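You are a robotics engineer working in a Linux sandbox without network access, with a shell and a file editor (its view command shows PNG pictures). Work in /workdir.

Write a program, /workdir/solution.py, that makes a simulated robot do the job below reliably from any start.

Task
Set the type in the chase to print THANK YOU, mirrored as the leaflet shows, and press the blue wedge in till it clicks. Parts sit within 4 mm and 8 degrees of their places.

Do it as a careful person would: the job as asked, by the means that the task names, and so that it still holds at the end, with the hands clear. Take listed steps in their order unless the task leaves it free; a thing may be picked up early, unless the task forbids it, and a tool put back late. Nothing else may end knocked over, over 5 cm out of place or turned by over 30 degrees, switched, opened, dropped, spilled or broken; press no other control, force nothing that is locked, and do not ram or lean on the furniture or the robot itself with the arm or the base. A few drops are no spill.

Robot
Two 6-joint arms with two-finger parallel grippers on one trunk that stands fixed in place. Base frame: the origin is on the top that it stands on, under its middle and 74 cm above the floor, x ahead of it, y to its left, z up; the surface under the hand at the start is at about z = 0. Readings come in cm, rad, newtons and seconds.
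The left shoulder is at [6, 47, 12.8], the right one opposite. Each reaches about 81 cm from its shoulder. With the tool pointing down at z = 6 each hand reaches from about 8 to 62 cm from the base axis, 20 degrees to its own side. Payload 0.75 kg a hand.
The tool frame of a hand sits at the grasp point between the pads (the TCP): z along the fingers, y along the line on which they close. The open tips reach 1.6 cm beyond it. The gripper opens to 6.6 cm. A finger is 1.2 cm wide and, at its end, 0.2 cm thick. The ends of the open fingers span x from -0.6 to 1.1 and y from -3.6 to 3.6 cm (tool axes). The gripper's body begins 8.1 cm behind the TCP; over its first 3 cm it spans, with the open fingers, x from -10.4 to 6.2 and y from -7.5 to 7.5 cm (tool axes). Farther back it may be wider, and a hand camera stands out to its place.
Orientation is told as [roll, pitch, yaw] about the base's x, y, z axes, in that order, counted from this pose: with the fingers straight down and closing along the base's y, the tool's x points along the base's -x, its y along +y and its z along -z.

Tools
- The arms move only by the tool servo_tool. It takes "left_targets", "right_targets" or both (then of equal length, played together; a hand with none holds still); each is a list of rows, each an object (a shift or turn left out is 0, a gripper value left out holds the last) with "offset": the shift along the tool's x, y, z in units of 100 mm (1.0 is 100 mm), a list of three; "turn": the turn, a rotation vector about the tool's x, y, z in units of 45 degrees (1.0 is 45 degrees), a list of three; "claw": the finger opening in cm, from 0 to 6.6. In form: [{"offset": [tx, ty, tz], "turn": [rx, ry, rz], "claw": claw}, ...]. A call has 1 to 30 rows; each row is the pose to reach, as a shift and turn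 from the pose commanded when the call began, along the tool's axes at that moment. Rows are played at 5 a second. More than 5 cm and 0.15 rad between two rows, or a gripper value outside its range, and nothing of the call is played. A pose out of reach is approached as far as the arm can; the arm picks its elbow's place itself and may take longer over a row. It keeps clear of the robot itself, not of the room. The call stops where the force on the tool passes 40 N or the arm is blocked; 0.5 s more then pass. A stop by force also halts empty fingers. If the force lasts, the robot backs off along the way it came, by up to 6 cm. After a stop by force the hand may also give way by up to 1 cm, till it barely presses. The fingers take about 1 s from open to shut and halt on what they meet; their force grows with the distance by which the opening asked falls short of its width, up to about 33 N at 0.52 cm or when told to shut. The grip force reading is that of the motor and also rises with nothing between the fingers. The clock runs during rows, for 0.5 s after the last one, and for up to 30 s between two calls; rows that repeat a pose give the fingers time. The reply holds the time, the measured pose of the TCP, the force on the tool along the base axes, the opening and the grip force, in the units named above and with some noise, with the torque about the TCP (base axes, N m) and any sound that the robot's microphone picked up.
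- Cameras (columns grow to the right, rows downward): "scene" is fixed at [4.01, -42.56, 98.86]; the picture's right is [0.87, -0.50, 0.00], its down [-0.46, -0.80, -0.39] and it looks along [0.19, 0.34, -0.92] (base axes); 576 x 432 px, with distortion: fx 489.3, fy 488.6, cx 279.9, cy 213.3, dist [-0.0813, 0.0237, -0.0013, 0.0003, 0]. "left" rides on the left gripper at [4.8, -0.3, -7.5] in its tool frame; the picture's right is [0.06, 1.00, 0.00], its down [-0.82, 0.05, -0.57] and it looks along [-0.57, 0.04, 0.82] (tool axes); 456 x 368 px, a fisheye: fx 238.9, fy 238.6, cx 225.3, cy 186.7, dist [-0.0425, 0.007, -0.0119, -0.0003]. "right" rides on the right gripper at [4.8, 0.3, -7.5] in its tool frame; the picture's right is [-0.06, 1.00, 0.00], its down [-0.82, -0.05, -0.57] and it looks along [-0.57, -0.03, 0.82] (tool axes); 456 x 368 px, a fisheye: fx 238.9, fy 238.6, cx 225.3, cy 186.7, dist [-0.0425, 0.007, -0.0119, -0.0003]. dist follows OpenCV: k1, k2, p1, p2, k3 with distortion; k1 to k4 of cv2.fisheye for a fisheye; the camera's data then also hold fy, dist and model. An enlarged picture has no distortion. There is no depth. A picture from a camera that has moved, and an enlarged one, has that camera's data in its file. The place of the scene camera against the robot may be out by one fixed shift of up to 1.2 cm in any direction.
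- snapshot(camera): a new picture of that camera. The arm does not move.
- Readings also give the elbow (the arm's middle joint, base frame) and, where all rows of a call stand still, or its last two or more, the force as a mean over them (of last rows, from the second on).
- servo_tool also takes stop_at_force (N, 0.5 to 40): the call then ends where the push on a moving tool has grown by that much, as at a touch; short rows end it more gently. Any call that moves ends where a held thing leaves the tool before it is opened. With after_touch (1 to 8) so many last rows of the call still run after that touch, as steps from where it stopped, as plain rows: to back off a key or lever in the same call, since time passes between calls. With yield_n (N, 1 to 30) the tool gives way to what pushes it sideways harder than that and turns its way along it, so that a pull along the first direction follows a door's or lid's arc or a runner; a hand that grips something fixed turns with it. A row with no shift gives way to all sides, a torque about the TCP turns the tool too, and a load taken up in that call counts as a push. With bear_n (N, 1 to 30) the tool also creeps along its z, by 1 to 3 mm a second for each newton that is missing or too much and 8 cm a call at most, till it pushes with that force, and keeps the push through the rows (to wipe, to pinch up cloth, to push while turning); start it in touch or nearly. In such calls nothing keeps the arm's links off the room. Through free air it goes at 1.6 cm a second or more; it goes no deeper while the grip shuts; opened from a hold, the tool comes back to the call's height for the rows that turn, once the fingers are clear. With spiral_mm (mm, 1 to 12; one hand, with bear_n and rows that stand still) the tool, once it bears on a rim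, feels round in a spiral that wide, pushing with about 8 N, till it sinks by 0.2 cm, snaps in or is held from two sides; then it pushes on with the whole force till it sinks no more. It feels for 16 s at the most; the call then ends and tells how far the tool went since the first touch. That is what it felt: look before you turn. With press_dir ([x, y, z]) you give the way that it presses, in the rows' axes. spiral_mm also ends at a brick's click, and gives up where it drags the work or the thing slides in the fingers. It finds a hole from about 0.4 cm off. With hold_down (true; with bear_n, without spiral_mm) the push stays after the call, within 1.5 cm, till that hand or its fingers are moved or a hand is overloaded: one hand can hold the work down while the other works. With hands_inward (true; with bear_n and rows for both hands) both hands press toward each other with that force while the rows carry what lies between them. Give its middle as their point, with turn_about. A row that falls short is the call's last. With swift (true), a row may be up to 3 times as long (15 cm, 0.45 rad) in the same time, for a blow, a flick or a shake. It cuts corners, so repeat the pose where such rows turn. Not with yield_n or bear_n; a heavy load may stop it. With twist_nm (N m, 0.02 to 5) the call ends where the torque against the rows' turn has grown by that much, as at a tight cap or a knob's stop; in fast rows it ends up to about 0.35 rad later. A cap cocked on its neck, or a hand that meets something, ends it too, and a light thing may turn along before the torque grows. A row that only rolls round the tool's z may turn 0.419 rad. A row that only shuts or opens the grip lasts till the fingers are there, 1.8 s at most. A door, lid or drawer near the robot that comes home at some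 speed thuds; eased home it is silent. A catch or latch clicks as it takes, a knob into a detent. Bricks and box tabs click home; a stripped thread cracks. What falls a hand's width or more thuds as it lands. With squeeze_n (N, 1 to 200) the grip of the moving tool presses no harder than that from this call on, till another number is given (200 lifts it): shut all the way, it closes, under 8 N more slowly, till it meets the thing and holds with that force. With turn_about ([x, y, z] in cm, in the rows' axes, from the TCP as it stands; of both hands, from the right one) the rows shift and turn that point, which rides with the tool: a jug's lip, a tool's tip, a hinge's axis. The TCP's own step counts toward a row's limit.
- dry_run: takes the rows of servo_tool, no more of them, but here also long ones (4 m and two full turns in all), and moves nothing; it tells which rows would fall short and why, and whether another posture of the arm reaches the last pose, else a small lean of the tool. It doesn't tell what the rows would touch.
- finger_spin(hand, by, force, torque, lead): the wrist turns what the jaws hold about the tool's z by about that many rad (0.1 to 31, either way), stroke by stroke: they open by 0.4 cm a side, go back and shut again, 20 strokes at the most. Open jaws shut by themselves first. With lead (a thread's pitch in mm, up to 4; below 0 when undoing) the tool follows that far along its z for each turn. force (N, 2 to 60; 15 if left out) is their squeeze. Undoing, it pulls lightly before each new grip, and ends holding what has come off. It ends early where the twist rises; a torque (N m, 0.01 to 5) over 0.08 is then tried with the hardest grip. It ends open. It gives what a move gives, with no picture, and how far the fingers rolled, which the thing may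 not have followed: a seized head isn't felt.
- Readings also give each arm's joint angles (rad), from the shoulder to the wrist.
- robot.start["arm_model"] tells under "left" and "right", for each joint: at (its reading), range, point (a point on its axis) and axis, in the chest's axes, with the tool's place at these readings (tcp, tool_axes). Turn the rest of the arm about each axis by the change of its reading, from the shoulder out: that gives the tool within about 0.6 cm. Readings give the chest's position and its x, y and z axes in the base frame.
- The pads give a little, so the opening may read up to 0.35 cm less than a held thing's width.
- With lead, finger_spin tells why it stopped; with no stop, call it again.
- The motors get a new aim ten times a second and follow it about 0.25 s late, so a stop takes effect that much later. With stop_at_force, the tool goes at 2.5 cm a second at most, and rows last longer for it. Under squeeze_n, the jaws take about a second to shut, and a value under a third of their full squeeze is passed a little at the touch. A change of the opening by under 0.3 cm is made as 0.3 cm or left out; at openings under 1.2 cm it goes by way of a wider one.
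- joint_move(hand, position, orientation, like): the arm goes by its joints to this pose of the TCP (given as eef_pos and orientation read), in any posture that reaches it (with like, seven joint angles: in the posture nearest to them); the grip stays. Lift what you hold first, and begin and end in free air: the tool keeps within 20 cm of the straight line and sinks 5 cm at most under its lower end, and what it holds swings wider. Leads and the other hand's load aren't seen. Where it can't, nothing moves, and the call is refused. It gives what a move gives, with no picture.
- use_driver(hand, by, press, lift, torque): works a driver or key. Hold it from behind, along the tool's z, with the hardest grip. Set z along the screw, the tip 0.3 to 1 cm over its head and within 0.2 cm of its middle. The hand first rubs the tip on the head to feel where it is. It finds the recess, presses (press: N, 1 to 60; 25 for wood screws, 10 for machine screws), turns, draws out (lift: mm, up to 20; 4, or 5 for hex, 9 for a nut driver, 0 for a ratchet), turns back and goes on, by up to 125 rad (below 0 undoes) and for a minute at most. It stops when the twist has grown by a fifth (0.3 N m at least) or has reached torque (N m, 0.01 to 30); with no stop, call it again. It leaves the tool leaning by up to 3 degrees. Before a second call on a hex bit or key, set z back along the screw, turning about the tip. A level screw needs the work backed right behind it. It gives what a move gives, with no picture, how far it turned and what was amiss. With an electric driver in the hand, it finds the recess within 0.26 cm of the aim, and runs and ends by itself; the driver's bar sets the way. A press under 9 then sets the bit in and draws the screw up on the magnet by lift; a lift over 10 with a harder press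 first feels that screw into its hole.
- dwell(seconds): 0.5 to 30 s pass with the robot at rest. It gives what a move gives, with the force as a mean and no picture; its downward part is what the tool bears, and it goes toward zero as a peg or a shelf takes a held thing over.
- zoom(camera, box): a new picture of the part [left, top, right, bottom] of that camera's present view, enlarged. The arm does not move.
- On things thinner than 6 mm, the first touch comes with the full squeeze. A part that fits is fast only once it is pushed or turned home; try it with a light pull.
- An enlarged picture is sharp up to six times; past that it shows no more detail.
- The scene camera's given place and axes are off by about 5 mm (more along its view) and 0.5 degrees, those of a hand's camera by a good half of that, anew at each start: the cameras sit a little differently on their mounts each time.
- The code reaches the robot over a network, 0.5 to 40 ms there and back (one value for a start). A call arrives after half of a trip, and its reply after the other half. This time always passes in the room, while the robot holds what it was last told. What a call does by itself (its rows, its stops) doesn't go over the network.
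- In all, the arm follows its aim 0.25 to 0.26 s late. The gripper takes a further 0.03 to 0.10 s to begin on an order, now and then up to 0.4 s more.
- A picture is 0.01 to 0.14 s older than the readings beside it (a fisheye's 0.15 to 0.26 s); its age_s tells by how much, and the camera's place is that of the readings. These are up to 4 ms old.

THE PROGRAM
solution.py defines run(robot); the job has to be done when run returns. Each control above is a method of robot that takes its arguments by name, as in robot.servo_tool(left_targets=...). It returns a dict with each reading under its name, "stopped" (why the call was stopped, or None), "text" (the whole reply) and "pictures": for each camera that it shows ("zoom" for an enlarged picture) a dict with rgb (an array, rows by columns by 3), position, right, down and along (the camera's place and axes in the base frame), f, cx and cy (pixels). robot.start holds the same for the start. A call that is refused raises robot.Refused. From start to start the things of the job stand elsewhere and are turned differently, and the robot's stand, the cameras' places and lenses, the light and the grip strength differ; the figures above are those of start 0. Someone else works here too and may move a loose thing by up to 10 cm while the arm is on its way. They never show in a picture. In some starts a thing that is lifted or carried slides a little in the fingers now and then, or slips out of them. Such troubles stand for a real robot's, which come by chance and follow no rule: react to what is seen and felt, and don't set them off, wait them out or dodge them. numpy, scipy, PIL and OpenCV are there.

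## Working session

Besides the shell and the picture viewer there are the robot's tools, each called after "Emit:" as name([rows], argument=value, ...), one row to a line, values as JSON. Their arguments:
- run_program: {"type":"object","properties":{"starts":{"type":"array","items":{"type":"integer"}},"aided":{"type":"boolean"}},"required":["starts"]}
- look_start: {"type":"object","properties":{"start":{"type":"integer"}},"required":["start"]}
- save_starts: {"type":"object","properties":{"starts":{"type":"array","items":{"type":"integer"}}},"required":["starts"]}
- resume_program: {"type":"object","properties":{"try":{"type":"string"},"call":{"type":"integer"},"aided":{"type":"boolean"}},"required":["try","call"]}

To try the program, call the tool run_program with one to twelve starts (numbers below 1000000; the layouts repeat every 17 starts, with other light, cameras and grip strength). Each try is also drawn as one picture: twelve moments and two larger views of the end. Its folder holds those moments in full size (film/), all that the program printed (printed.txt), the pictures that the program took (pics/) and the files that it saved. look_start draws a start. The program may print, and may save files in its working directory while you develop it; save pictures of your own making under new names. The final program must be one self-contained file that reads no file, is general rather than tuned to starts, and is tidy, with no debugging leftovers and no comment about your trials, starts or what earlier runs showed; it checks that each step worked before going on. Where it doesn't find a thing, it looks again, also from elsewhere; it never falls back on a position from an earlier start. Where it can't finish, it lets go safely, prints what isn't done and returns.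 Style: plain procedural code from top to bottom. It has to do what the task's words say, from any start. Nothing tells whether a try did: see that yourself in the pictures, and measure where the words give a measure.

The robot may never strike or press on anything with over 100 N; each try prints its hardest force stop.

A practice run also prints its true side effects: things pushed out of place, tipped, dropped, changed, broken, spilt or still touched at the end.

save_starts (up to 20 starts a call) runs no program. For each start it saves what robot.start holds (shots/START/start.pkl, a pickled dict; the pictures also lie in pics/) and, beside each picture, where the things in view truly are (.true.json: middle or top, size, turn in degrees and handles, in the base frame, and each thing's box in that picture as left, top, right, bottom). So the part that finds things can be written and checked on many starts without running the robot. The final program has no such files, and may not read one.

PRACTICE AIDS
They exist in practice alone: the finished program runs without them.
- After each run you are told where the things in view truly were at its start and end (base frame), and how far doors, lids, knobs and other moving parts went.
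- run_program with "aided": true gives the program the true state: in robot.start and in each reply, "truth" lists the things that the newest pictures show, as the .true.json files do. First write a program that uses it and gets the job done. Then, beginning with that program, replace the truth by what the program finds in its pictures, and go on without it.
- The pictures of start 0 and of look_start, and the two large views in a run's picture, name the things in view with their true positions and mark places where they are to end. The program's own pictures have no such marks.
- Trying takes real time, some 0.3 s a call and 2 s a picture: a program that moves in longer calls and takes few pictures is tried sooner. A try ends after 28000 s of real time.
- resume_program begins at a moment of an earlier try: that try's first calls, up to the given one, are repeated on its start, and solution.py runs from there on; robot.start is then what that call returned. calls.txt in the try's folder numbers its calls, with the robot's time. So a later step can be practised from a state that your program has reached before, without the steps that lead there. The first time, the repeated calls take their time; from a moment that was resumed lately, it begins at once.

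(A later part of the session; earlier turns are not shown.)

```bash
cd /workdir; cat src/c0_cam.py src/dbg.py exp/grid.py exp/t_motion.py exp/mont.py
```

```text
# ---------------------------------------------------------------- pictures

GRID = 2.0                             # pitch of the mat's lines
MAT_TOP = 0.8


def camera_pose(raw):
    axes = np.c_[raw["right"], raw["down"], raw["along"]]
    return pose(Rotation.from_matrix(axes).as_matrix(), raw["position"])


def project(pic, points):
    local = (np.asarray(points, float) - pic.pose[:3, 3]) @ pic.pose[:3, :3]
    return local[..., :2] / np.maximum(local[..., 2:], 1e-3) * pic.f + pic.centre


def rays(pic, pixels):
    flat = (np.asarray(pixels, float) - pic.centre) / pic.f
    return np.concatenate([flat, np.ones_like(flat[..., :1])], axis=-1) @ pic.pose[:3, :3].T


def on_level(pic, pixels, height):
    along = rays(pic, pixels)
    return pic.pose[:3, 3] + along * (height - pic.pose[2, 3]) / np.minimum(along[..., 2:], -1e-3)


def sample(image, pixels):
    flat = np.ascontiguousarray(pixels, "f4").reshape(-1, 2)
    rows = np.resize(flat, (-(-len(flat) // 1000), 1000, 2))
    values = cv2.remap(image, rows, None, cv2.INTER_LINEAR).reshape((-1,) + image.shape[2:])
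    return values[:len(flat)].reshape(pixels.shape[:-1] + image.shape[2:])


import pickle, time
DBG = dict(calls=[], pics=[], notes=[], t0=time.time())
def dbg_reply(job, reply):
    job.clock = reply['clock']
    DBG['calls'].append({k: v for k, v in reply.items() if k not in ('pictures', 'text')})
    if 'truth' in reply: job.truth = reply['truth']
    extra = [l for l in reply['text'].split('\n') if not l.startswith(('clock', 'left_', 'right_', 'chest', 'left joints', 'right joints', 'stops so'))]
    if extra: print('  [%.1f] reply:' % reply['clock'], extra)
def say(job, *a):
    print('[%.0f|%d]' % (getattr(job, 'clock', 0), len(DBG['pics'])), *[np.round(x, 2) if isinstance(x, (np.ndarray, float)) else x for x in a])
def dbg_pic(job, arm, pic, raw, tag):
    DBG['pics'].append(dict(tag=tag, arm=arm.name if arm else None, q=arm.q.copy() if arm else None, opening=arm.opening if arm else None, C=pic.pose.copy(),
        raw={k: v for k, v in raw.items() if k != 'rgb'}, png=cv2.imencode('.png', np.ascontiguousarray(raw['rgb']))[1], clock=getattr(job, 'clock', 0), truth=getattr(job, 'truth', None),
        mount=arm.mount.copy() if arm else None))
    pic.index = len(DBG['pics']) - 1
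def dbg_dump(job):
    DBG['start'] = {k: v for k, v in job.robot.start.items()}
    DBG['arms'] = job.arms
    DBG['things'] = getattr(job, 'things', None)
    pickle.dump(DBG, open('log.pkl', 'wb'))
    print('real time %.0f' % (time.time() - DBG['t0']))
np.set_printoptions(precision=2, suppress=True, linewidth=200)
import numpy as np, cv2
from scipy.spatial.transform import Rotation as Rot
def T(R,p):
    M=np.eye(4);M[:3,:3]=R;M[:3,3]=p;return M
def camT(p): return T(Rot.from_matrix(np.c_[p['right'],p['down'],p['along']]).as_matrix(),p['position'])
def proj(p,C,X):
    Y=(np.asarray(X,float)-C[:3,3])@C[:3,:3]; return Y[...,:2]/Y[...,2:]*p['f']+[p['cx'],p['cy']]
def upd(C,x): return T(Rot.from_rotvec(x[:3]).as_matrix()@C[:3,:3],C[:3,3]+x[3:6])
def ridges(p):
    im=p['rgb'].astype('f4')
    s=cv2.GaussianBlur(im,(0,0),1.5)+4
    g=(s[...,1]-s[...,0])/s.sum(2); b=(s[...,1]-s[...,2])/s.sum(2)
    mat=((g>0.06)&(b>0.0)).astype('u1')
    mat=cv2.erode(cv2.morphologyEx(mat,cv2.MORPH_CLOSE,np.ones((3,3))),np.ones((9,9)))
    L=cv2.GaussianBlur(np.log(im.mean(2)+8),(0,0),1.3)
    gy,gx=np.gradient(L); gxy,gxx=np.gradient(gx); gyy=np.gradient(gy,axis=0)
    lam=(gxx+gyy)/2-np.hypot((gxx-gyy)/2,gxy)
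    a=0.5*np.arctan2(-2*gxy,gyy-gxx); nx,ny=np.cos(a),np.sin(a)
    t=-(gx*nx+gy*ny)/np.minimum(lam,-1e-9)
    mat[:4]=0;mat[-4:]=0;mat[:,:4]=0;mat[:,-4:]=0
    ok=(mat>0)&(np.abs(t)<0.55)&(lam<0)
    v,u=np.nonzero(ok)
    w=-lam[ok]; o=np.argsort(-w)[:max(1,int(0.035*mat.sum()))]
    return np.c_[u+(t*nx)[ok],v+(t*ny)[ok]][o],np.c_[-ny[ok],nx[ok]][o],w[o],mat
def fitgrid(p,C,phase=(0,0),span=0.12,dbg=False):
    uv,tg,w,mat=ridges(p)
    if len(uv)<200: return None
    d=np.c_[(uv-[p['cx'],p['cy']])/p['f'],np.ones(len(uv))]
    def hit(C,d):
        D=d@C[:3,:3].T; s=(0.8-C[2,3])/D[:,2]; return C[:2,3]+D[:,:2]*s[:,None],s
    X,s=hit(C,d); X2,_=hit(C,d+np.c_[tg,0*w]/p['f'])
    e=np.abs(X2-X); ax=(e[:,0]>e[:,1]).astype(int)
    keep=(s>0)&(np.linalg.norm(X-C[:2,3],axis=1)<1.5*(C[2,3]))&(e.min(1)<0.45*e.max(1))
    d,ax,w=d[keep],ax[keep],w[keep]
    if min((ax==0).sum(),(ax==1).sum())<60: return None
    D=(d@C[:3,:3].T)
    sub=np.random.default_rng(0).permutation(len(d))[:700]
    g=np.arange(-span,span+1e-6,0.02)
    rv=np.stack(np.meshgrid(g,g,g),-1).reshape(-1,3)
    Q=np.einsum('kij,nj->kni',Rot.from_rotvec(rv).as_matrix().astype('f4'),D[sub].astype('f4'))
    U=-np.where(ax[sub]==0,Q[...,0],Q[...,1])/Q[...,2]
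    H=C[2,3]-0.8;best=(0,)
    for dh in np.arange(-1.5,1.51,0.3):
        E=np.exp(1j*np.pi*np.float32(H+dh)*U); a=E[:,ax[sub]==0].sum(1);b=E[:,ax[sub]==1].sum(1)
        sc=np.abs(a)+np.abs(b);k=sc.argmax()
        if sc[k]>best[0]: best=(sc[k],rv[k],dh,np.angle([a[k],b[k]])/np.pi)
    sh=(np.array(phase)-C[:2,3]-best[3]+1)%2-1
    C1=upd(C,np.r_[best[1],sh,best[2]])
    for it,tol in enumerate([.4,.3,.2,.15,.1,.08,.06,.06,.06]):
        f=lambda C:hit(C,d)[0][np.arange(len(d)),ax]
        f0=f(C1); r=(f0-np.array(phase)[ax]+1)%2-1
        sc=hit(C1,d)[1]/H
        J=np.stack([(f(upd(C1,np.eye(6)[i]*1e-5))-f0)/1e-5 for i in range(6)],1)
        W=np.clip(1-(r/tol/np.maximum(sc,1))**2,0,1)**2/sc**2
        x=-np.linalg.solve(J.T@(J*W[:,None])+1e-6*np.eye(6),J.T@(W*r)); C1=upd(C1,x)
    return C1,(np.abs(r)<0.06).mean(),len(d),np.sqrt((W*r*r).sum()/W.sum())
def shot(job, arm, box, tag):
    raw = job.robot.zoom(camera=arm.name, box=box)['pictures']['zoom']
    pic = SimpleNamespace(pose=tool_pose(arm) @ arm.mount)
    dbg_pic(job, arm, pic, raw, tag)
def run(robot):
    job = SimpleNamespace(robot=robot, heard=0)
    job.arms = left, right = [make_arm(robot.start, n) for n in ('left', 'right')]
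    try:
        for arm in job.arms: anchor(job, arm)
        follow(job, left, sweep(left.q, posture(left, pose(DOWN, (25, 45, 22)))))
        rng = np.random.default_rng(0)
        arm = right
        for k in range(8):
            goal = pose(rot(Z * rng.choice([-1, 1]) * np.pi / 2) @ DOWN, (rng.uniform(28, 33), rng.uniform(-22, -14), 9))
            follow(job, arm, sweep(arm.q, posture(arm, goal)), hold=1)
            say(job, 'arrive', difference(goal, tool_pose(arm)) * [57, 57, 57, 10, 10, 10])
            for d in ([0, 0, -2], [0, 0, -1], [0, 0, 0], [rng.uniform(-.3, .3), rng.uniform(-.3, .3), 0], [0, 0, 0], [0, 0, 0], [0, 0, -1]):
                goal = shift(*d) @ goal
                glide(job, arm, goal, hold=1)
                say(job, np.array(d), difference(goal, tool_pose(arm)) * [57, 57, 57, 10, 10, 10], (posture(arm, goal, arm.q) - arm.q) * 1000)
                if d[2] == -1 or d[0]:
                    take_reply(job, robot.dwell(seconds=0.5)); shot(job, arm, [95, 0, 355, 200], 'm')
            glide(job, arm, shift(0, 0, 4) @ goal)
        print(arm.lead * 1000)
    finally:
        dbg_dump(job)
import cv2, numpy as np, sys, glob
def mont(ims,n,out='/workdir/tmp/a.png',size=None):
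    if size is None: size=(ims[0].shape[1],ims[0].shape[0])
    ims=[cv2.resize(i,size,interpolation=cv2.INTER_AREA) for i in ims]
    while len(ims)%n: ims.append(np.zeros_like(ims[0]))
    cv2.imwrite(out,np.vstack([np.hstack(ims[i:i+n]) for i in range(0,len(ims),n)]))
if __name__=='__main__':
    n=int(sys.argv[1]); s=int(sys.argv[2])
    mont([cv2.imread(f) for f in sys.argv[3:]],n,size=(s,s))
```

View /workdir/start0/pics/000_scene.png

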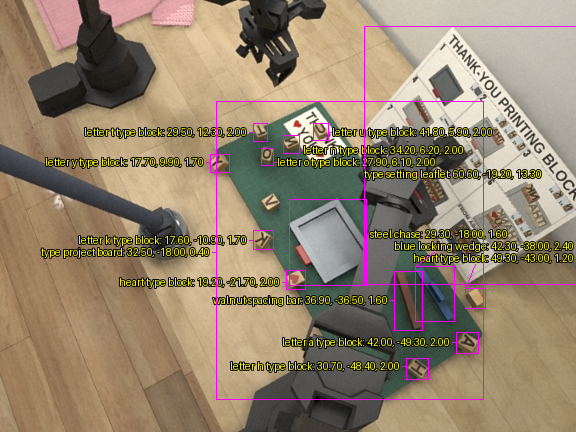

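```bash
cd /workdir; cat runs/009_start2/printed.txt | head -80; ls runs/009_start2 runs/006_start0 runs/005_start0; ls runs/006_start0/pics | head -50; cat shots/0/pics/*scene*.true.json | head -c 3000
```

```text
[9|0] arrive [ 0.17 -0.11 -0.01 -0.71  1.18 -0.1 ]
[11|0] [ 0  0 -2] [ 0.   -0.11 -0.01  0.29  0.18  1.  ] [ 0.58 -1.55 -1.81 -1.7   2.    1.65]
[12|0] [ 0  0 -1] [-0.11 -0.   -0.01 -0.21 -0.32  0.2 ] [ 0.6  -0.61  0.04 -1.6   2.04  1.66]
[14|1] [0 0 0] [-0.    0.17 -0.01  0.19 -0.52  0.3 ] [-2.71 -0.12 -1.03  2.62  3.17 -3.91]
[15|1] [-0.29  0.19  0.  ] [-0.17 -0.   -0.01 -0.41  0.16  0.3 ] [ 2.36  0.27 -1.55 -2.39  3.51  3.85]
[18|2] [0 0 0] [-0.29  0.11 -0.01 -1.41 -1.04 -1.3 ] [ 2.1   0.3   4.7  -2.22  0.04  3.48]
[19|2] [0 0 0] [-0.    0.11 -0.01 -0.41 -1.44 -0.1 ] [-2.78 -2.91  4.35  1.76 -0.1  -3.51]
[20|2] [ 0  0 -1] [ 0.17 -0.11 -0.01  0.59 -0.14  0.  ] [-1.85 -1.2   1.65  0.62 -4.03 -2.  ]
[26|3] arrive [ 0.06 -0.    0.1   1.24 -0.77  0.1 ]
[27|3] [ 0  0 -2] [-0.   -0.11  0.1   0.34  0.13 -0.4 ] [ 0.33  0.75  0.37 -1.67 -2.45 -0.71]
[28|3] [ 0  0 -1] [-0.   -0.11  0.1  -0.96  0.33 -0.5 ] [ 3.09 -1.13  3.6  -1.69 -3.8   2.1 ]
[31|4] [0 0 0] [-0.11  0.11  0.1  -1.26  0.43  0.7 ] [ 2.99 -0.96 -1.2   0.19  4.99  1.1 ]
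[32|4] [0.14 0.03 0.  ] [-0.06  0.11 -0.18 -0.29 -0.61 -1.1 ] [-0.89  1.04  2.58  0.93 -1.54  1.88]
[34|5] [0 0 0] [ 0.11 -0.11 -0.01 -0.29 -0.11  0.9 ] [ 0.43 -3.8   2.36 -0.18 -1.38  0.72]
[35|5] [0 0 0] [-0.   -0.17  0.27  0.71 -0.01  1.4 ] [-0.22 -1.97 -2.32 -2.56  2.3  -3.8 ]
[37|5] [ 0  0 -1] [-0.17  0.11  0.1   0.61  0.19 -0.6 ] [-0.58  4.57 -4.73 -0.58  3.73 -2.09]
[41|6] arrive [-0.06  0.28 -0.13 -0.01  0.12 -1.  ]
[43|6] [ 0  0 -2] [ 0.11  0.11 -0.18 -0.41  0.12 -0.9 ] [-0.54  0.89  2.21  3.24 -3.03  1.08]
[45|6] [ 0  0 -1] [-0.11 -0.   -0.01  0.09  0.42  0.6 ] [ 1.46  0.77 -3.42 -1.69  4.04  2.54]
[47|7] [0 0 0] [-0.11 -0.11 -0.01  0.29  0.62  1.1 ] [ 2.24 -0.12 -4.12 -3.31  4.18  4.17]
[48|7] [ 0.21 -0.28  0.  ] [ 0.17 -0.    0.1   0.34  0.22 -1.7 ] [-1.4   2.88  2.57  2.53 -7.51 -4.49]
[50|8] [0 0 0] [-0.11  0.    0.1  -0.26 -0.48 -0.9 ] [ 0.34  0.85  2.31 -1.7  -1.79 -0.58]
[51|8] [0 0 0] [ 0.23 -0.17 -0.3  -0.06  0.02  1.8 ] [-0.33 -6.02  1.45  1.03 -0.36  4.34]
[53|8] [ 0  0 -1] [ 0.    0.17  0.16 -0.56  0.72 -1.  ] [ 1.38  3.27 -0.72  2.46 -0.37 -2.75]
[57|9] arrive [ 0.11 -0.17 -0.07  0.48  0.45 -0.3 ]
[59|9] [ 0  0 -2] [-0.06 -0.   -0.18 -0.12  0.25 -0.3 ] [ 1.09  1.18 -0.51 -0.8   0.05  4.67]
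[61|9] [ 0  0 -1] [-0.   -0.17  0.1   0.18  0.15  0.1 ] [ 1.1  -0.68  0.59 -2.5  -1.99  0.59]
[63|10] [0 0 0] [ 0.11  0.   -0.3   0.68 -0.65  0.4 ] [-3.31 -1.47  0.54  1.62 -0.51  1.06]
[64|10] [0.22 0.02 0.  ] [ 0.   -0.23 -0.13 -0.24 -1.4  -0.2 ] [-0.64 -4.59  7.35 -3.31 -5.57  3.24]
[66|11] [0 0 0] [ 0.11 -0.11  0.27 -0.94  0.1   0.4 ] [ 2.02 -3.95  4.12 -0.05 -3.   -2.75]
[67|11] [0 0 0] [-0.11  0.17  0.1  -0.24  0.5  -1.1 ] [ 1.    4.41 -2.05  0.87  1.17 -1.24]
[69|11] [ 0  0 -1] [-0.28  0.06  0.1   0.66  0.1  -0.6 ] [ 0.41  4.96 -4.87 -3.29  4.19  0.38]
[79|12] arrive [-0.    0.11 -0.1  -0.27 -0.63 -0.4 ]
[80|12] [ 0  0 -2] [ 0.17  0.   -0.1   0.23 -0.13 -0.1 ] [-1.94 -0.9   1.6   2.39 -2.86 -1.34]
[82|12] [ 0  0 -1] [ 0.17 -0.11 -0.1   0.03 -0.23 -0.7 ] [-0.9  -1.2   4.39  0.74 -6.74  0.5 ]
[84|13] [0 0 0] [-0.11 -0.17  0.3   0.13 -0.13  0.2 ] [ 1.49 -0.72  0.2  -4.19 -0.09 -1.49]
[85|13] [-0.23  0.1   0.  ] [-0.    0.    0.3  -0.12  0.29  0.2 ] [ 0.82  0.01 -0.8   0.    0.79 -4.38]
[88|14] [0 0 0] [-0.11  0.23  0.3  -0.32 -0.21  0.1 ] [-0.64  1.15 -1.97  1.85  5.02 -6.84]
[89|14] [0 0 0] [-0.06  0.17  0.13 -0.62 -0.51 -0.1 ] [-0.57 -0.51  1.09  1.78  2.2  -3.72]
[90|14] [ 0  0 -1] [ 0.    0.11  0.13  0.28  0.39 -0.1 ] [-0.66  2.29 -2.8   1.76  1.88 -3.85]
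[95|15] arrive [-0.    0.    0.24 -0.04 -0.07  0.1 ]
[97|15] [ 0  0 -2] [-0.    0.17 -0.62  0.26  0.13 -0.4 ] [-1.45  2.51 -2.19  2.56  1.62  8.17]
[98|15] [ 0  0 -1] [ 0.11 -0.17 -0.1  -0.14 -0.27  1.  ] [ 0.34 -4.43  2.8  -1.14 -1.84  2.69]
[100|16] [0 0 0] [-0.   -0.17  0.01 -0.14 -0.07  0.5 ] [ 1.33 -2.32  1.55 -2.62 -1.17  2.4 ]
[102|16] [-0.07  0.3   0.  ] [-0.   -0.17  0.01 -0.44  0.31 -0.9 ] [ 2.54  0.2   3.12 -2.62 -5.25  3.59]
[104|17] [0 0 0] [-0.11  0.11  0.13  0.56  0.01 -0.  ] [-1.21  2.67 -4.    0.31  4.15 -3.56]
[105|17] [0 0 0] [-0.11  0.17  0.13  0.26  0.21 -0.1 ] [-0.69  3.09 -4.24  1.19  4.61 -3.47]
[107|17] [ 0  0 -1] [-0.   -0.11  0.13 -0.64  0.21  0.5 ] [ 2.38 -2.25  1.48 -1.79 -0.52  1.08]
[117|18] arrive [-0.11  0.29  0.33 -1.72 -1.56 -0.7 ]
[118|18] [ 0  0 -2] [-0.    0.23 -0.18 -0.12  0.24 -0.9 ] [-0.92  3.14 -1.27  3.43  0.71  0.73]
[120|18] [ 0  0 -1] [-0.17  0.11 -0.01  0.18  0.24 -0.5 ] [ 0.25  3.69 -3.63 -0.46  3.53  0.67]
[122|19] [0 0 0] [ 0.4  -0.    0.1  -1.22  1.44  0.8 ] [ 2.43 -3.45  2.13  5.13 -4.03 -1.82]
[123|19] [ 0.11 -0.07  0.  ] [ 0.29 -0.11 -0.41  0.21  0.47  0.7 ] [-0.51 -2.61  1.25  1.98 -3.74  5.74]
[126|20] [0 0 0] [ 0.23 -0.23 -0.3   0.41  0.37  0.3 ] [ 0.04 -2.14  2.07 -0.5  -5.56  5.47]
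[127|20] [0 0 0] [ 0.23 -0.    0.1  -0.09  0.77 -0.4 ] [ 0.13  0.39  0.93  2.93 -4.38 -3.06]
[128|20] [ 0  0 -1] [-0.   -0.11  0.1  -1.39 -0.33 -0.3 ] [ 2.91 -3.49  6.5  -1.76 -4.3   2.01]
[133|21] arrive [-0.4   0.17  0.1  -0.55 -0.48 -0.4 ]
[135|21] [ 0  0 -2] [-0.4   0.11  0.1   0.45 -0.78 -0.6 ] [-0.85  3.83 -3.27 -2.86  6.27 -1.31]
[136|21] [ 0  0 -1] [-0.28  0.11  0.22 -0.15 -0.58 -0.4 ] [ 0.1   2.04 -1.47 -1.54  4.64 -2.93]
[138|22] [0 0 0] [ 0.28  0.11 -0.18  0.65  0.82  0.8 ] [-2.51  0.06 -3.18  5.27  0.27 -1.92]
[140|22] [ 0.02 -0.11  0.  ] [-0.51  0.4  -0.07 -1.49 -2.82 -2.7 ] [-1.38  1.84  7.6   0.32  1.95 -0.37]
[142|23] [0 0 0] [ 0.11 -0.11 -0.13 -1.29  0.28  0.3 ] [ 3.37 -3.64  4.19 -0.46 -3.34  5.8 ]
[143|23] [0 0 0] [ 0.23 -0.11 -0.13 -0.59  0.18  0.5 ] [ 1.12 -3.93  3.83  0.9  -4.31  2.87]
[144|23] [ 0  0 -1] [ 0.11 -0.17 -0.01  1.31  0.88  0.4 ] [-0.74  1.57 -3.92 -1.44 -1.05  0.21]
[[  0.66   0.38   3.65   1.8    0.78   2.73]
 [ -1.55 -31.66 -10.32  -0.51  -5.86  -6.78]]
real time 127
runs/005_start0:
calls.txt
film
film.png
log.pkl
pics
printed.txt
solution.py

runs/006_start0:
calls.txt
film
film.png
log.pkl
pics
printed.txt
solution.py

runs/009_start2:
calls.txt
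film
film.png
log.pkl
pics
printed.txt
solution.py
000_left.json
000_left.png
000_right.json
000_right.png
000_scene.json
000_scene.png
004_zoom.json
004_zoom.png
007_zoom.json
007_zoom.png
009_zoom.json
009_zoom.png
012_zoom.json
012_zoom.png
014_zoom.json
014_zoom.png
017_zoom.json
017_zoom.png
019_zoom.json
019_zoom.png
022_zoom.json
022_zoom.png
024_zoom.json
024_zoom.png
027_zoom.json
027_zoom.png
029_zoom.json
029_zoom.png
032_zoom.json
032_zoom.png
034_zoom.json
034_zoom.png
037_zoom.json
037_zoom.png
039_zoom.json
039_zoom.png
041_zoom.json
041_zoom.png
044_zoom.json
044_zoom.png
046_zoom.json
046_zoom.png
049_zoom.json
049_zoom.png
051_zoom.json
051_zoom.png
054_zoom.json
054_zoom.png
056_zoom.json
056_zoom.png
{"time_s": 0.0, "things": [{"name": "letter t type block", "centre": [29.5, 12.3, 2.0], "size": [2.2, 3.0, 2.3], "yaw": 176.0, "tilt": 0, "foot_top_z": [0.8, 3.1], "box": [253, 123, 267, 141]}, {"name": "letter h type block", "centre": [30.7, -48.4, 2.0], "size": [2.3, 3.0, 2.3], "yaw": -157.0, "tilt": 0, "foot_top_z": [0.8, 3.1], "box": [406, 358, 428, 379]}, {"name": "letter a type block", "centre": [42.0, -49.3, 2.0], "size": [2.5, 3.0, 2.3], "yaw": -153.0, "tilt": 0, "foot_top_z": [0.8, 3.1], "box": [456, 332, 478, 353]}, {"name": "letter n type block", "centre": [34.2, 6.2, 2.0], "size": [2.4, 3.0, 2.3], "yaw": -92.0, "tilt": 0, "foot_top_z": [0.8, 3.1], "box": [283, 135, 299, 153]}, {"name": "letter k type block", "centre": [17.6, -10.9, 1.7], "size": [2.4, 3.0, 2.3], "yaw": -68.0, "tilt": 21, "foot_top_z": [0.0, 3.5], "box": [253, 230, 273, 249]}, {"name": "heart type block", "centre": [49.3, -43.0, 1.2], "size": [2.5, 3.0, 2.3], "yaw": 112.0, "tilt": 90, "foot_top_z": [0.0, 2.5], "box": [465, 288, 485, 308]}, {"name": "letter y type block", "centre":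 [17.7, 9.9, 1.7], "size": [2.5, 3.0, 2.3], "yaw": -90.0, "tilt": 30, "foot_top_z": [0.0, 3.5], "box": [210, 154, 229, 172]}, {"name": "letter o type block", "centre": [27.9, 6.1, 2.0], "size": [2.2, 3.0, 2.3], "yaw": 138.0, "tilt": 0, "foot_top_z": [0.8, 3.1], "box": [261, 148, 273, 165]}, {"name": "letter u type block", "centre": [41.8, 5.9, 2.0], "size": [2.2, 3.0, 2.3], "yaw": -4.0, "tilt": 0, "foot_top_z": [0.8, 3.1], "box": [313, 123, 328, 140]}, {"name": "heart type block", "centre": [19.2, -21.7, 2.0], "size": [2.5, 3.0, 2.3], "yaw": 90.0, "tilt": 0, "foot_top_z": [0.8, 3.1], "box": [286, 270, 305, 289]}, {"name": "walnut spacing bar", "centre": [36.9, -36.5, 1.6], "size": [11.8, 1.6, 1.6], "yaw": -107.0, "tilt": 0, "foot_top_z": [0.8, 2.4], "box": [394, 271, 422, 330]}, {"name": "blue locking wedge", "centre": [42.3, -38.0, 2.4], "size": [11.8, 1.6, 3.2], "yaw": -92.0, "tilt": 0, "foot_top_z": [0.8, 4.0], "box": [415, 266, 454, 321]}, {"name": "steel chase", "centre": [29.3, -18.0, 1.6], "size": [14.8, 13.5, 1.5], "yaw": -90.0, "tilt": 0, "foot_top_z": [0.8, 2.3], "box": [289, 199, 366, 285]}, {"name": "type project board", "centre": [32.5, -18.0, 0.4], "size": [64.0, 28.0, 0.8], "yaw": -90.0, "tilt": 0, "foot_top_z": [0.0, 0.8], "box": [216, 101, 483, 399]}, {"name": "letter l type block", "centre": [29.2, -31.5, 2.0], "size": [2.0, 3.0, 2.3], "yaw": -176.0, "tilt": 0, "foot_top_z": [0.8, 3.1]}, {"name": "type setting leaflet", "centre": [60.6, -19.2, 13.3], "size": [42.0, 19.3, 26.5], "yaw": -93.0, "tilt": 0, "foot_top_z": [0.0, 26.5], "box": [364, 26, 583, 284]}]}
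```

```bash
cd /workdir; export OMP_NUM_THREADS=1 OPENBLAS_NUM_THREADS=1; cat runs/006_start0/solution.py | tail -60; python3 -c "
import pickle
L=pickle.load(open('runs/006_start0/log.pkl','rb'))
print(type(L), len(L))
for i,e in enumerate(L):
    print(i, e.keys() if hasattr(e,'keys') else type(e))
    if i>5: break
"; ls runs/006_start0/pics | grep png | wc -l; ls runs/006_start0/pics | grep png | tr '\n' ' '
```

```text
from scipy.spatial.transform import Rotation as Rot
R0=np.diag([-1.,1,-1])
LOG=[]
CMD={}
def rpy2R(o): return Rot.from_euler('xyz',o).as_matrix()@R0
def R2rpy(R): return Rot.from_matrix(R@R0).as_euler('xyz')
def T(R,p):
    M=np.eye(4);M[:3,:3]=R;M[:3,3]=p;return M
def pose(p,o): return T(rpy2R(o),p)
def read(r,h): return pose(r[h+'_eef_pos'],r[h+'_orientation'])
def log(tag,r):
    d={k:v for k,v in r.items() if k not in('truth',)}
    d['tag']=tag; d['cmd']={k:v.copy() for k,v in CMD.items()}
    if 'truth' in r: d['truth']=r['truth']
    LOG.append(d); return r
def dump(): pickle.dump(LOG,open('log.pkl','wb'))
def jm(robot,h,M):
    r=robot.joint_move(hand=h,position=[float(x) for x in M[:3,3]],orientation=[float(x) for x in R2rpy(M[:3,:3])]); CMD[h]=M.copy(); return log('jm',r)
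def go(robot,h,M,step=3.0,hold=0,claw=None,tag='go',**kw):
    D=np.linalg.inv(CMD[h])@M
    t=D[:3,3]; w=Rot.from_matrix(D[:3,:3]).as_rotvec()
    n=int(max(1,np.ceil(np.linalg.norm(t)/step),np.ceil(np.linalg.norm(w)/0.14)))
    rows=[{'offset':list(map(float,t*min(1,(i+1)/n)/10)),'turn':list(map(float,w*min(1,(i+1)/n)/(np.pi/4)))} for i in range(n+hold)]
    if claw is not None:
        for q in rows: q['claw']=claw
    r=robot.servo_tool(**{h+'_targets':rows},**kw); CMD[h]=M.copy(); return log(tag,r)
def zoom(robot,c,box,tag='zoom'): return log(tag,robot.zoom(camera=c,box=box))
def snap(robot,c,tag='snap'): return log(tag,robot.snapshot(camera=c))
def view(robot,h,pt,o,dist,half,up=0.0):
    R=rpy2R(o)
    a=0.57-up
    d=R@np.array([-a,0,np.sqrt(1-a*a)])
    cam=np.array(pt)-d*dist
    p=cam-R@np.array([4.8,0,-7.5])
    r=go(robot,h,T(R,p+[0,0,0.7]),hold=1)
    cy=187-239*(np.arcsin(0.57)-np.arcsin(a))
    return zoom(robot,h,[225-half,cy-half,225+half,cy+half],tag='view')
def run(robot):
    log('start',robot.start)
    tr=robot.start['truth']
    jm(robot,'right',pose([29,-25,16],[0,0,0]))
    jm(robot,'left',pose([29,22,16],[0,0,0]))
    things=[t for t in tr if 'block' in t['name'] or 'wedge' in t['name'] or 'bar' in t['name']]
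    things+=[dict(name='v',centre=[23,-4.5,2]),dict(name='e',centre=[23,-44,2])]
    for t in things:
        h='left' if t['centre'][1]>0 else 'right'
        big=not('block' in t['name'] or len(t['name'])==1)
        if t['centre'][0]>45: continue
        for o in ([0,0.3,0],[0,0,(-1 if h=='left' else 1)*1.2]):
            view(robot,h,t['centre'],o,16,110 if big else 55,up=0.25)
            LOG[-1]['thing']=t
    h='right'
    view(robot,h,[29.3,-18,2],[0,0,0],20,120,0.1)
    for pt in ([24.5,-24,2],[34.5,-24,2],[34.5,-12,2],[24.5,-12,2]):
        view(robot,h,pt,[0,0,0.0],14,55,0.2)
    go(robot,'right',pose([29,-14,16],[0,0,np.pi/2]),hold=1)
    go(robot,'left',pose([29,12,16],[0,0.5,-np.pi/2]),hold=1)
    snap(robot,'left'); snap(robot,'right'); snap(robot,'scene')
    zoom(robot,'scene',[270,90,390,210])
    dump()
<class 'list'> 75
0 dict_keys(['stopped', 'text', 'clock', 'left_eef_pos', 'left_orientation', 'left_ft_force', 'left_moment', 'left_gripper_width', 'left_grip_force', 'left_joint angles', 'left_elbow', 'right_eef_pos', 'right_orientation', 'right_ft_force', 'right_moment', 'right_gripper_width', 'right_grip_force', 'right_joint angles', 'right_elbow', 'chest position', 'chest axes', 'pictures', 'arm_model', 'tag', 'cmd', 'truth'])
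1 dict_keys(['stopped', 'text', 'clock', 'left_eef_pos', 'left_orientation', 'left_ft_force', 'left_moment', 'left_gripper_width', 'left_grip_force', 'left_joint angles', 'left_elbow', 'right_eef_pos', 'right_orientation', 'right_ft_force', 'right_moment', 'right_gripper_width', 'right_grip_force', 'right_joint angles', 'right_elbow', 'chest position', 'chest axes', 'pictures', 'tag', 'cmd', 'truth'])
2 dict_keys(['stopped', 'text', 'clock', 'left_eef_pos', 'left_orientation', 'left_ft_force', 'left_moment', 'left_gripper_width', 'left_grip_force', 'left_joint angles', 'left_elbow', 'right_eef_pos', 'right_orientation', 'right_ft_force', 'right_moment', 'right_gripper_width', 'right_grip_force', 'right_joint angles', 'right_elbow', 'chest position', 'chest axes', 'pictures', 'tag', 'cmd', 'truth'])
3 dict_keys(['stopped', 'text', 'clock', 'left_eef_pos', 'left_orientation', 'left_ft_force', 'left_moment', 'left_gripper_width', 'left_grip_force', 'left_joint angles', 'left_elbow', 'right_eef_pos', 'right_orientation', 'right_ft_force', 'right_moment', 'right_gripper_width', 'right_grip_force', 'right_joint angles', 'right_elbow', "left joints allow a turn about the tool's z of", 'chest position', 'chest axes', 'pictures', 'tag', 'cmd', 'truth'])
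4 dict_keys(['stopped', 'text', '3.59 times; it has an f, cx and cy of its own', 'pictures', 'tag', 'cmd', 'truth', 'thing'])
5 dict_keys(['stopped', 'text', 'clock', 'left_eef_pos', 'left_orientation', 'left_ft_force', 'left_moment', 'left_gripper_width', 'left_grip_force', 'left_joint angles', 'left_elbow', 'right_eef_pos', 'right_orientation', 'right_ft_force', 'right_moment', 'right_gripper_width', 'right_grip_force', 'right_joint angles', 'right_elbow', "left joints allow a turn about the tool's z of", 'chest position', 'chest axes', 'pictures', 'tag', 'cmd', 'truth'])
6 dict_keys(['stopped', 'text', '3.59 times; it has an f, cx and cy of its own', 'pictures', 'tag', 'cmd', 'truth', 'thing'])
40
000_left.png 000_right.png 000_scene.png 004_zoom.png 007_zoom.png 009_zoom.png 012_zoom.png 014_zoom.png 017_zoom.png 019_zoom.png 022_zoom.png 024_zoom.png 027_zoom.png 029_zoom.png 032_zoom.png 034_zoom.png 037_zoom.png 039_zoom.png 041_zoom.png 044_zoom.png 046_zoom.png 049_zoom.png 051_zoom.png 054_zoom.png 056_zoom.png 059_zoom.png 061_zoom.png 064_zoom.png 066_zoom.png 069_zoom.png 071_zoom.png 073_zoom.png 075_zoom.png 077_zoom.png 079_zoom.png 082_zoom.png 086_left.png 087_right.png 088_scene.png 089_zoom.png 
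```

```bash
cd /workdir; export OMP_NUM_THREADS=1 OPENBLAS_NUM_THREADS=1; python3 exp/mont.py 6 300 $(ls runs/006_start0/pics/0[0-8]*_zoom.png | head -33)
```

```text
(no output)
```

View /workdir/tmp/a.png

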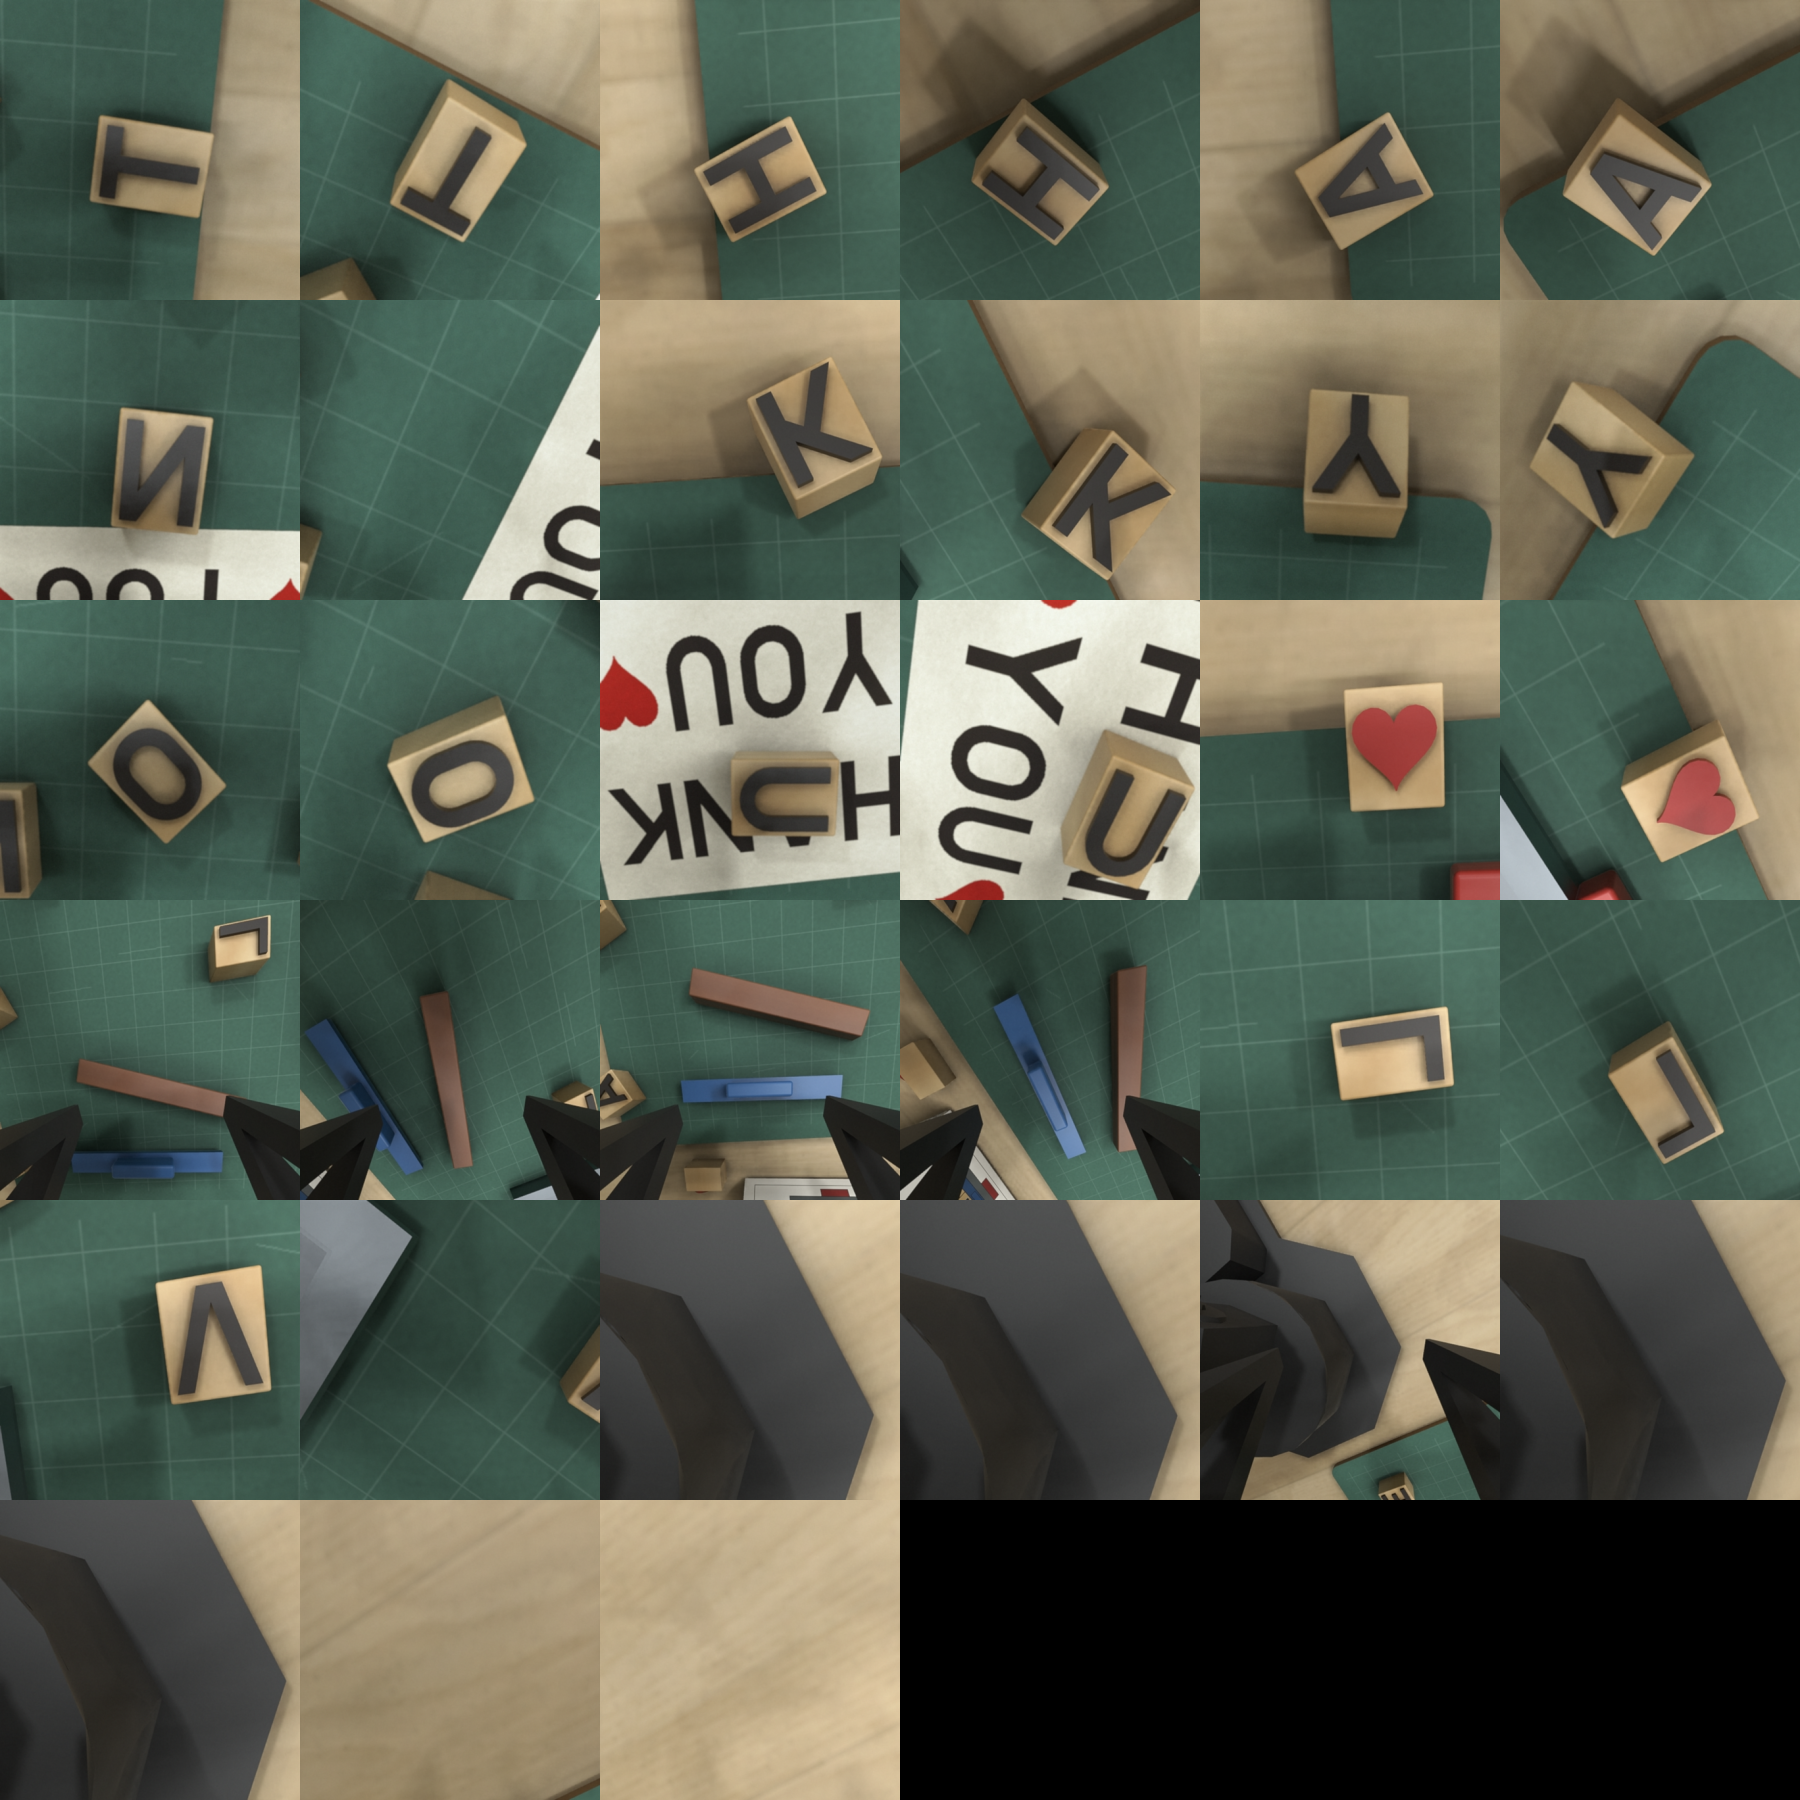

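```bash
cd /workdir; python3 -c "
import json,glob
for s in range(17):
    th={}
    for f in glob.glob(f'shots/{s}/pics/*.true.json'):
        for t in json.load(open(f))['things']:
            th[(t['name'],tuple(t['centre']))]=t
    mat=[t for t in th.values() if 'board' in t['name']][0]
    out=[]
    for t in th.values():
        n=t['name'].replace('letter ','').replace(' type block','').replace('walnut spacing ','').replace('blue locking ','')
        if n in('steel chase','type project board','type setting leaflet'): continue
        if t['tilt']>3: out.append('%s(%.0f,%.0f,z%.1f,y%d,t%d)'%(n,t['centre'][0],t['centre'][1],t['centre'][2],t['yaw'],t['tilt']))
    lf=[t for t in th.values() if 'leaflet' in t['name']]
    print(s,mat['centre'][:2],len(th),'LF',[(l['centre'][:2],l['yaw']) for l in lf],' '.join(out))
"
```

```text
0 [32.5, -18.0] 16 LF [([60.6, -19.2], -93.0)] k(18,-11,z1.7,y-68,t21) heart(49,-43,z1.2,y112,t90) y(18,10,z1.7,y-90,t30)
1 [32.5, -13.0] 16 LF [] t(18,11,z1.7,y58,t22) a(36,-48,z1.3,y-36,t90) wedge(47,-27,z1.6,y75,t90)
2 [32.5, -18.0] 16 LF [] a(17,-37,z1.7,y149,t27)
3 [32.5, -8.0] 16 LF [] h(16,-37,z1.1,y-100,t90) a(17,-23,z1.6,y-35,t26) heart(18,-18,z1.8,y53,t24) y(17,17,z1.6,y-50,t17) wedge(41,-10,z1.6,y-105,t90)Traceback (most recent call last):
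  File "<string>", line 8, in <module>
    mat=[t for t in th.values() if 'board' in t['name']][0]
        ~~~~~~~~~~~~~~~~~~~~~~~~~~~~~~~~~~~~~~~~~~~~~~~~^^^
IndexError: list index out of range
```

```bash
cd /workdir; python3 -c "
import json,glob
for s in range(4,17):
    th={}
    for f in glob.glob(f'shots/{s}/pics/*.true.json'):
        for t in json.load(open(f))['things']:
            th[(t['name'],tuple(t['centre']))]=t
    mat=[t['centre'][:2] for t in th.values() if 'chase' in t['name']]
    out=[]
    for t in th.values():
        n=t['name'].replace('letter ','').replace(' type block','').replace('walnut spacing ','').replace('blue locking ','')
        if n in('steel chase','type project board','type setting leaflet'): continue
        if t['tilt']>3 or t['foot_top_z'][0]<0.5: out.append('%s(%.0f,%.0f,z%.1f,y%d,t%d)'%(n,t['centre'][0],t['centre'][1],t['centre'][2],t['yaw'],t['tilt']))
    lf=[t for t in th.values() if 'leaflet' in t['name']]
    print(s,mat,len(th),'LF',[(l['centre'][:2],l['yaw']) for l in lf],' '.join(out))
"; python3 exp/mont.py 4 480 shots/{4,11,14,5,7,8,9,10,12,13,15,16}/pics/000_scene.png
```

```text
4 [] 13 LF [] h(7,-32,z1.2,y-20,t0) heart(6,-19,z1.2,y70,t90) y(8,27,z1.8,y59,t25) u(7,-11,z1.6,y-80,t21) wedge(37,-2,z1.1,y-91,t67)
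5 [[29.3, -18.0]] 16 LF [] h(38,-53,z1.1,y-51,t90) n(16,8,z1.2,y88,t90) wedge(44,-36,z1.6,y87,t90)
6 [[29.3, -8.0]] 16 LF [] n(17,-13,z1.6,y48,t16) heart(17,-31,z1.6,y-119,t15) u(20,25,z1.6,y127,t19) wedge(42,-19,z1.6,y-6,t90)
7 [[29.3, -18.0]] 16 LF [] t(17,14,z1.5,y78,t18) n(15,-9,z1.2,y-158,t90) wedge(41,-26,z1.6,y-96,t90)
8 [[29.3, -13.0]] 16 LF [] a(27,-46,z1.6,y8,t19) u(24,22,z1.1,y104,t90) wedge(43,-18,z1.6,y94,t90)
9 [[29.3, -8.0]] 16 LF [] a(48,-37,z1.7,y-100,t22) n(17,8,z1.2,y12,t0) heart(17,-37,z1.6,y-79,t22) bar(48,-22,z0.8,y85,t90) wedge(38,-22,z1.6,y135,t90)
10 [[29.3, -8.0]] 16 LF [] a(18,-34,z1.8,y71,t31) wedge(44,-29,z1.6,y-97,t90)
11 [] 15 LF [] n(18,-5,z1.7,y-89,t25) wedge(42,-6,z1.6,y116,t90)
12 [[29.3, -18.0]] 16 LF [] t(16,-20,z1.1,y162,t90) h(35,-52,z1.6,y-44,t15) a(29,-51,z1.7,y143,t20) n(17,5,z1.6,y144,t18) heart(49,-41,z1.2,y-64,t90)
13 [[29.3, -18.0]] 16 LF [] n(19,15,z1.6,y-168,t20) k(17,-15,z1.6,y-58,t16) heart(32,-52,z1.2,y-103,t90) heart(16,8,z1.2,y105,t90) wedge(43,-38,z1.6,y-80,t90)
14 [] 15 LF [] h(33,-32,z1.5,y175,t90) u(12,-3,z1.2,y2,t0) heart(31,36,z1.5,y-6,t18) wedge(38,-11,z1.6,y69,t90)
15 [[29.3, -8.0]] 16 LF [] t(18,1,z1.7,y-71,t21) n(17,12,z1.5,y25,t25) wedge(38,-14,z1.6,y-88,t90)
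16 [[29.3, -8.0]] 16 LF [] n(16,-14,z1.2,y-111,t90) k(18,-32,z1.7,y113,t20) wedge(42,-15,z1.6,y93,t90)
```

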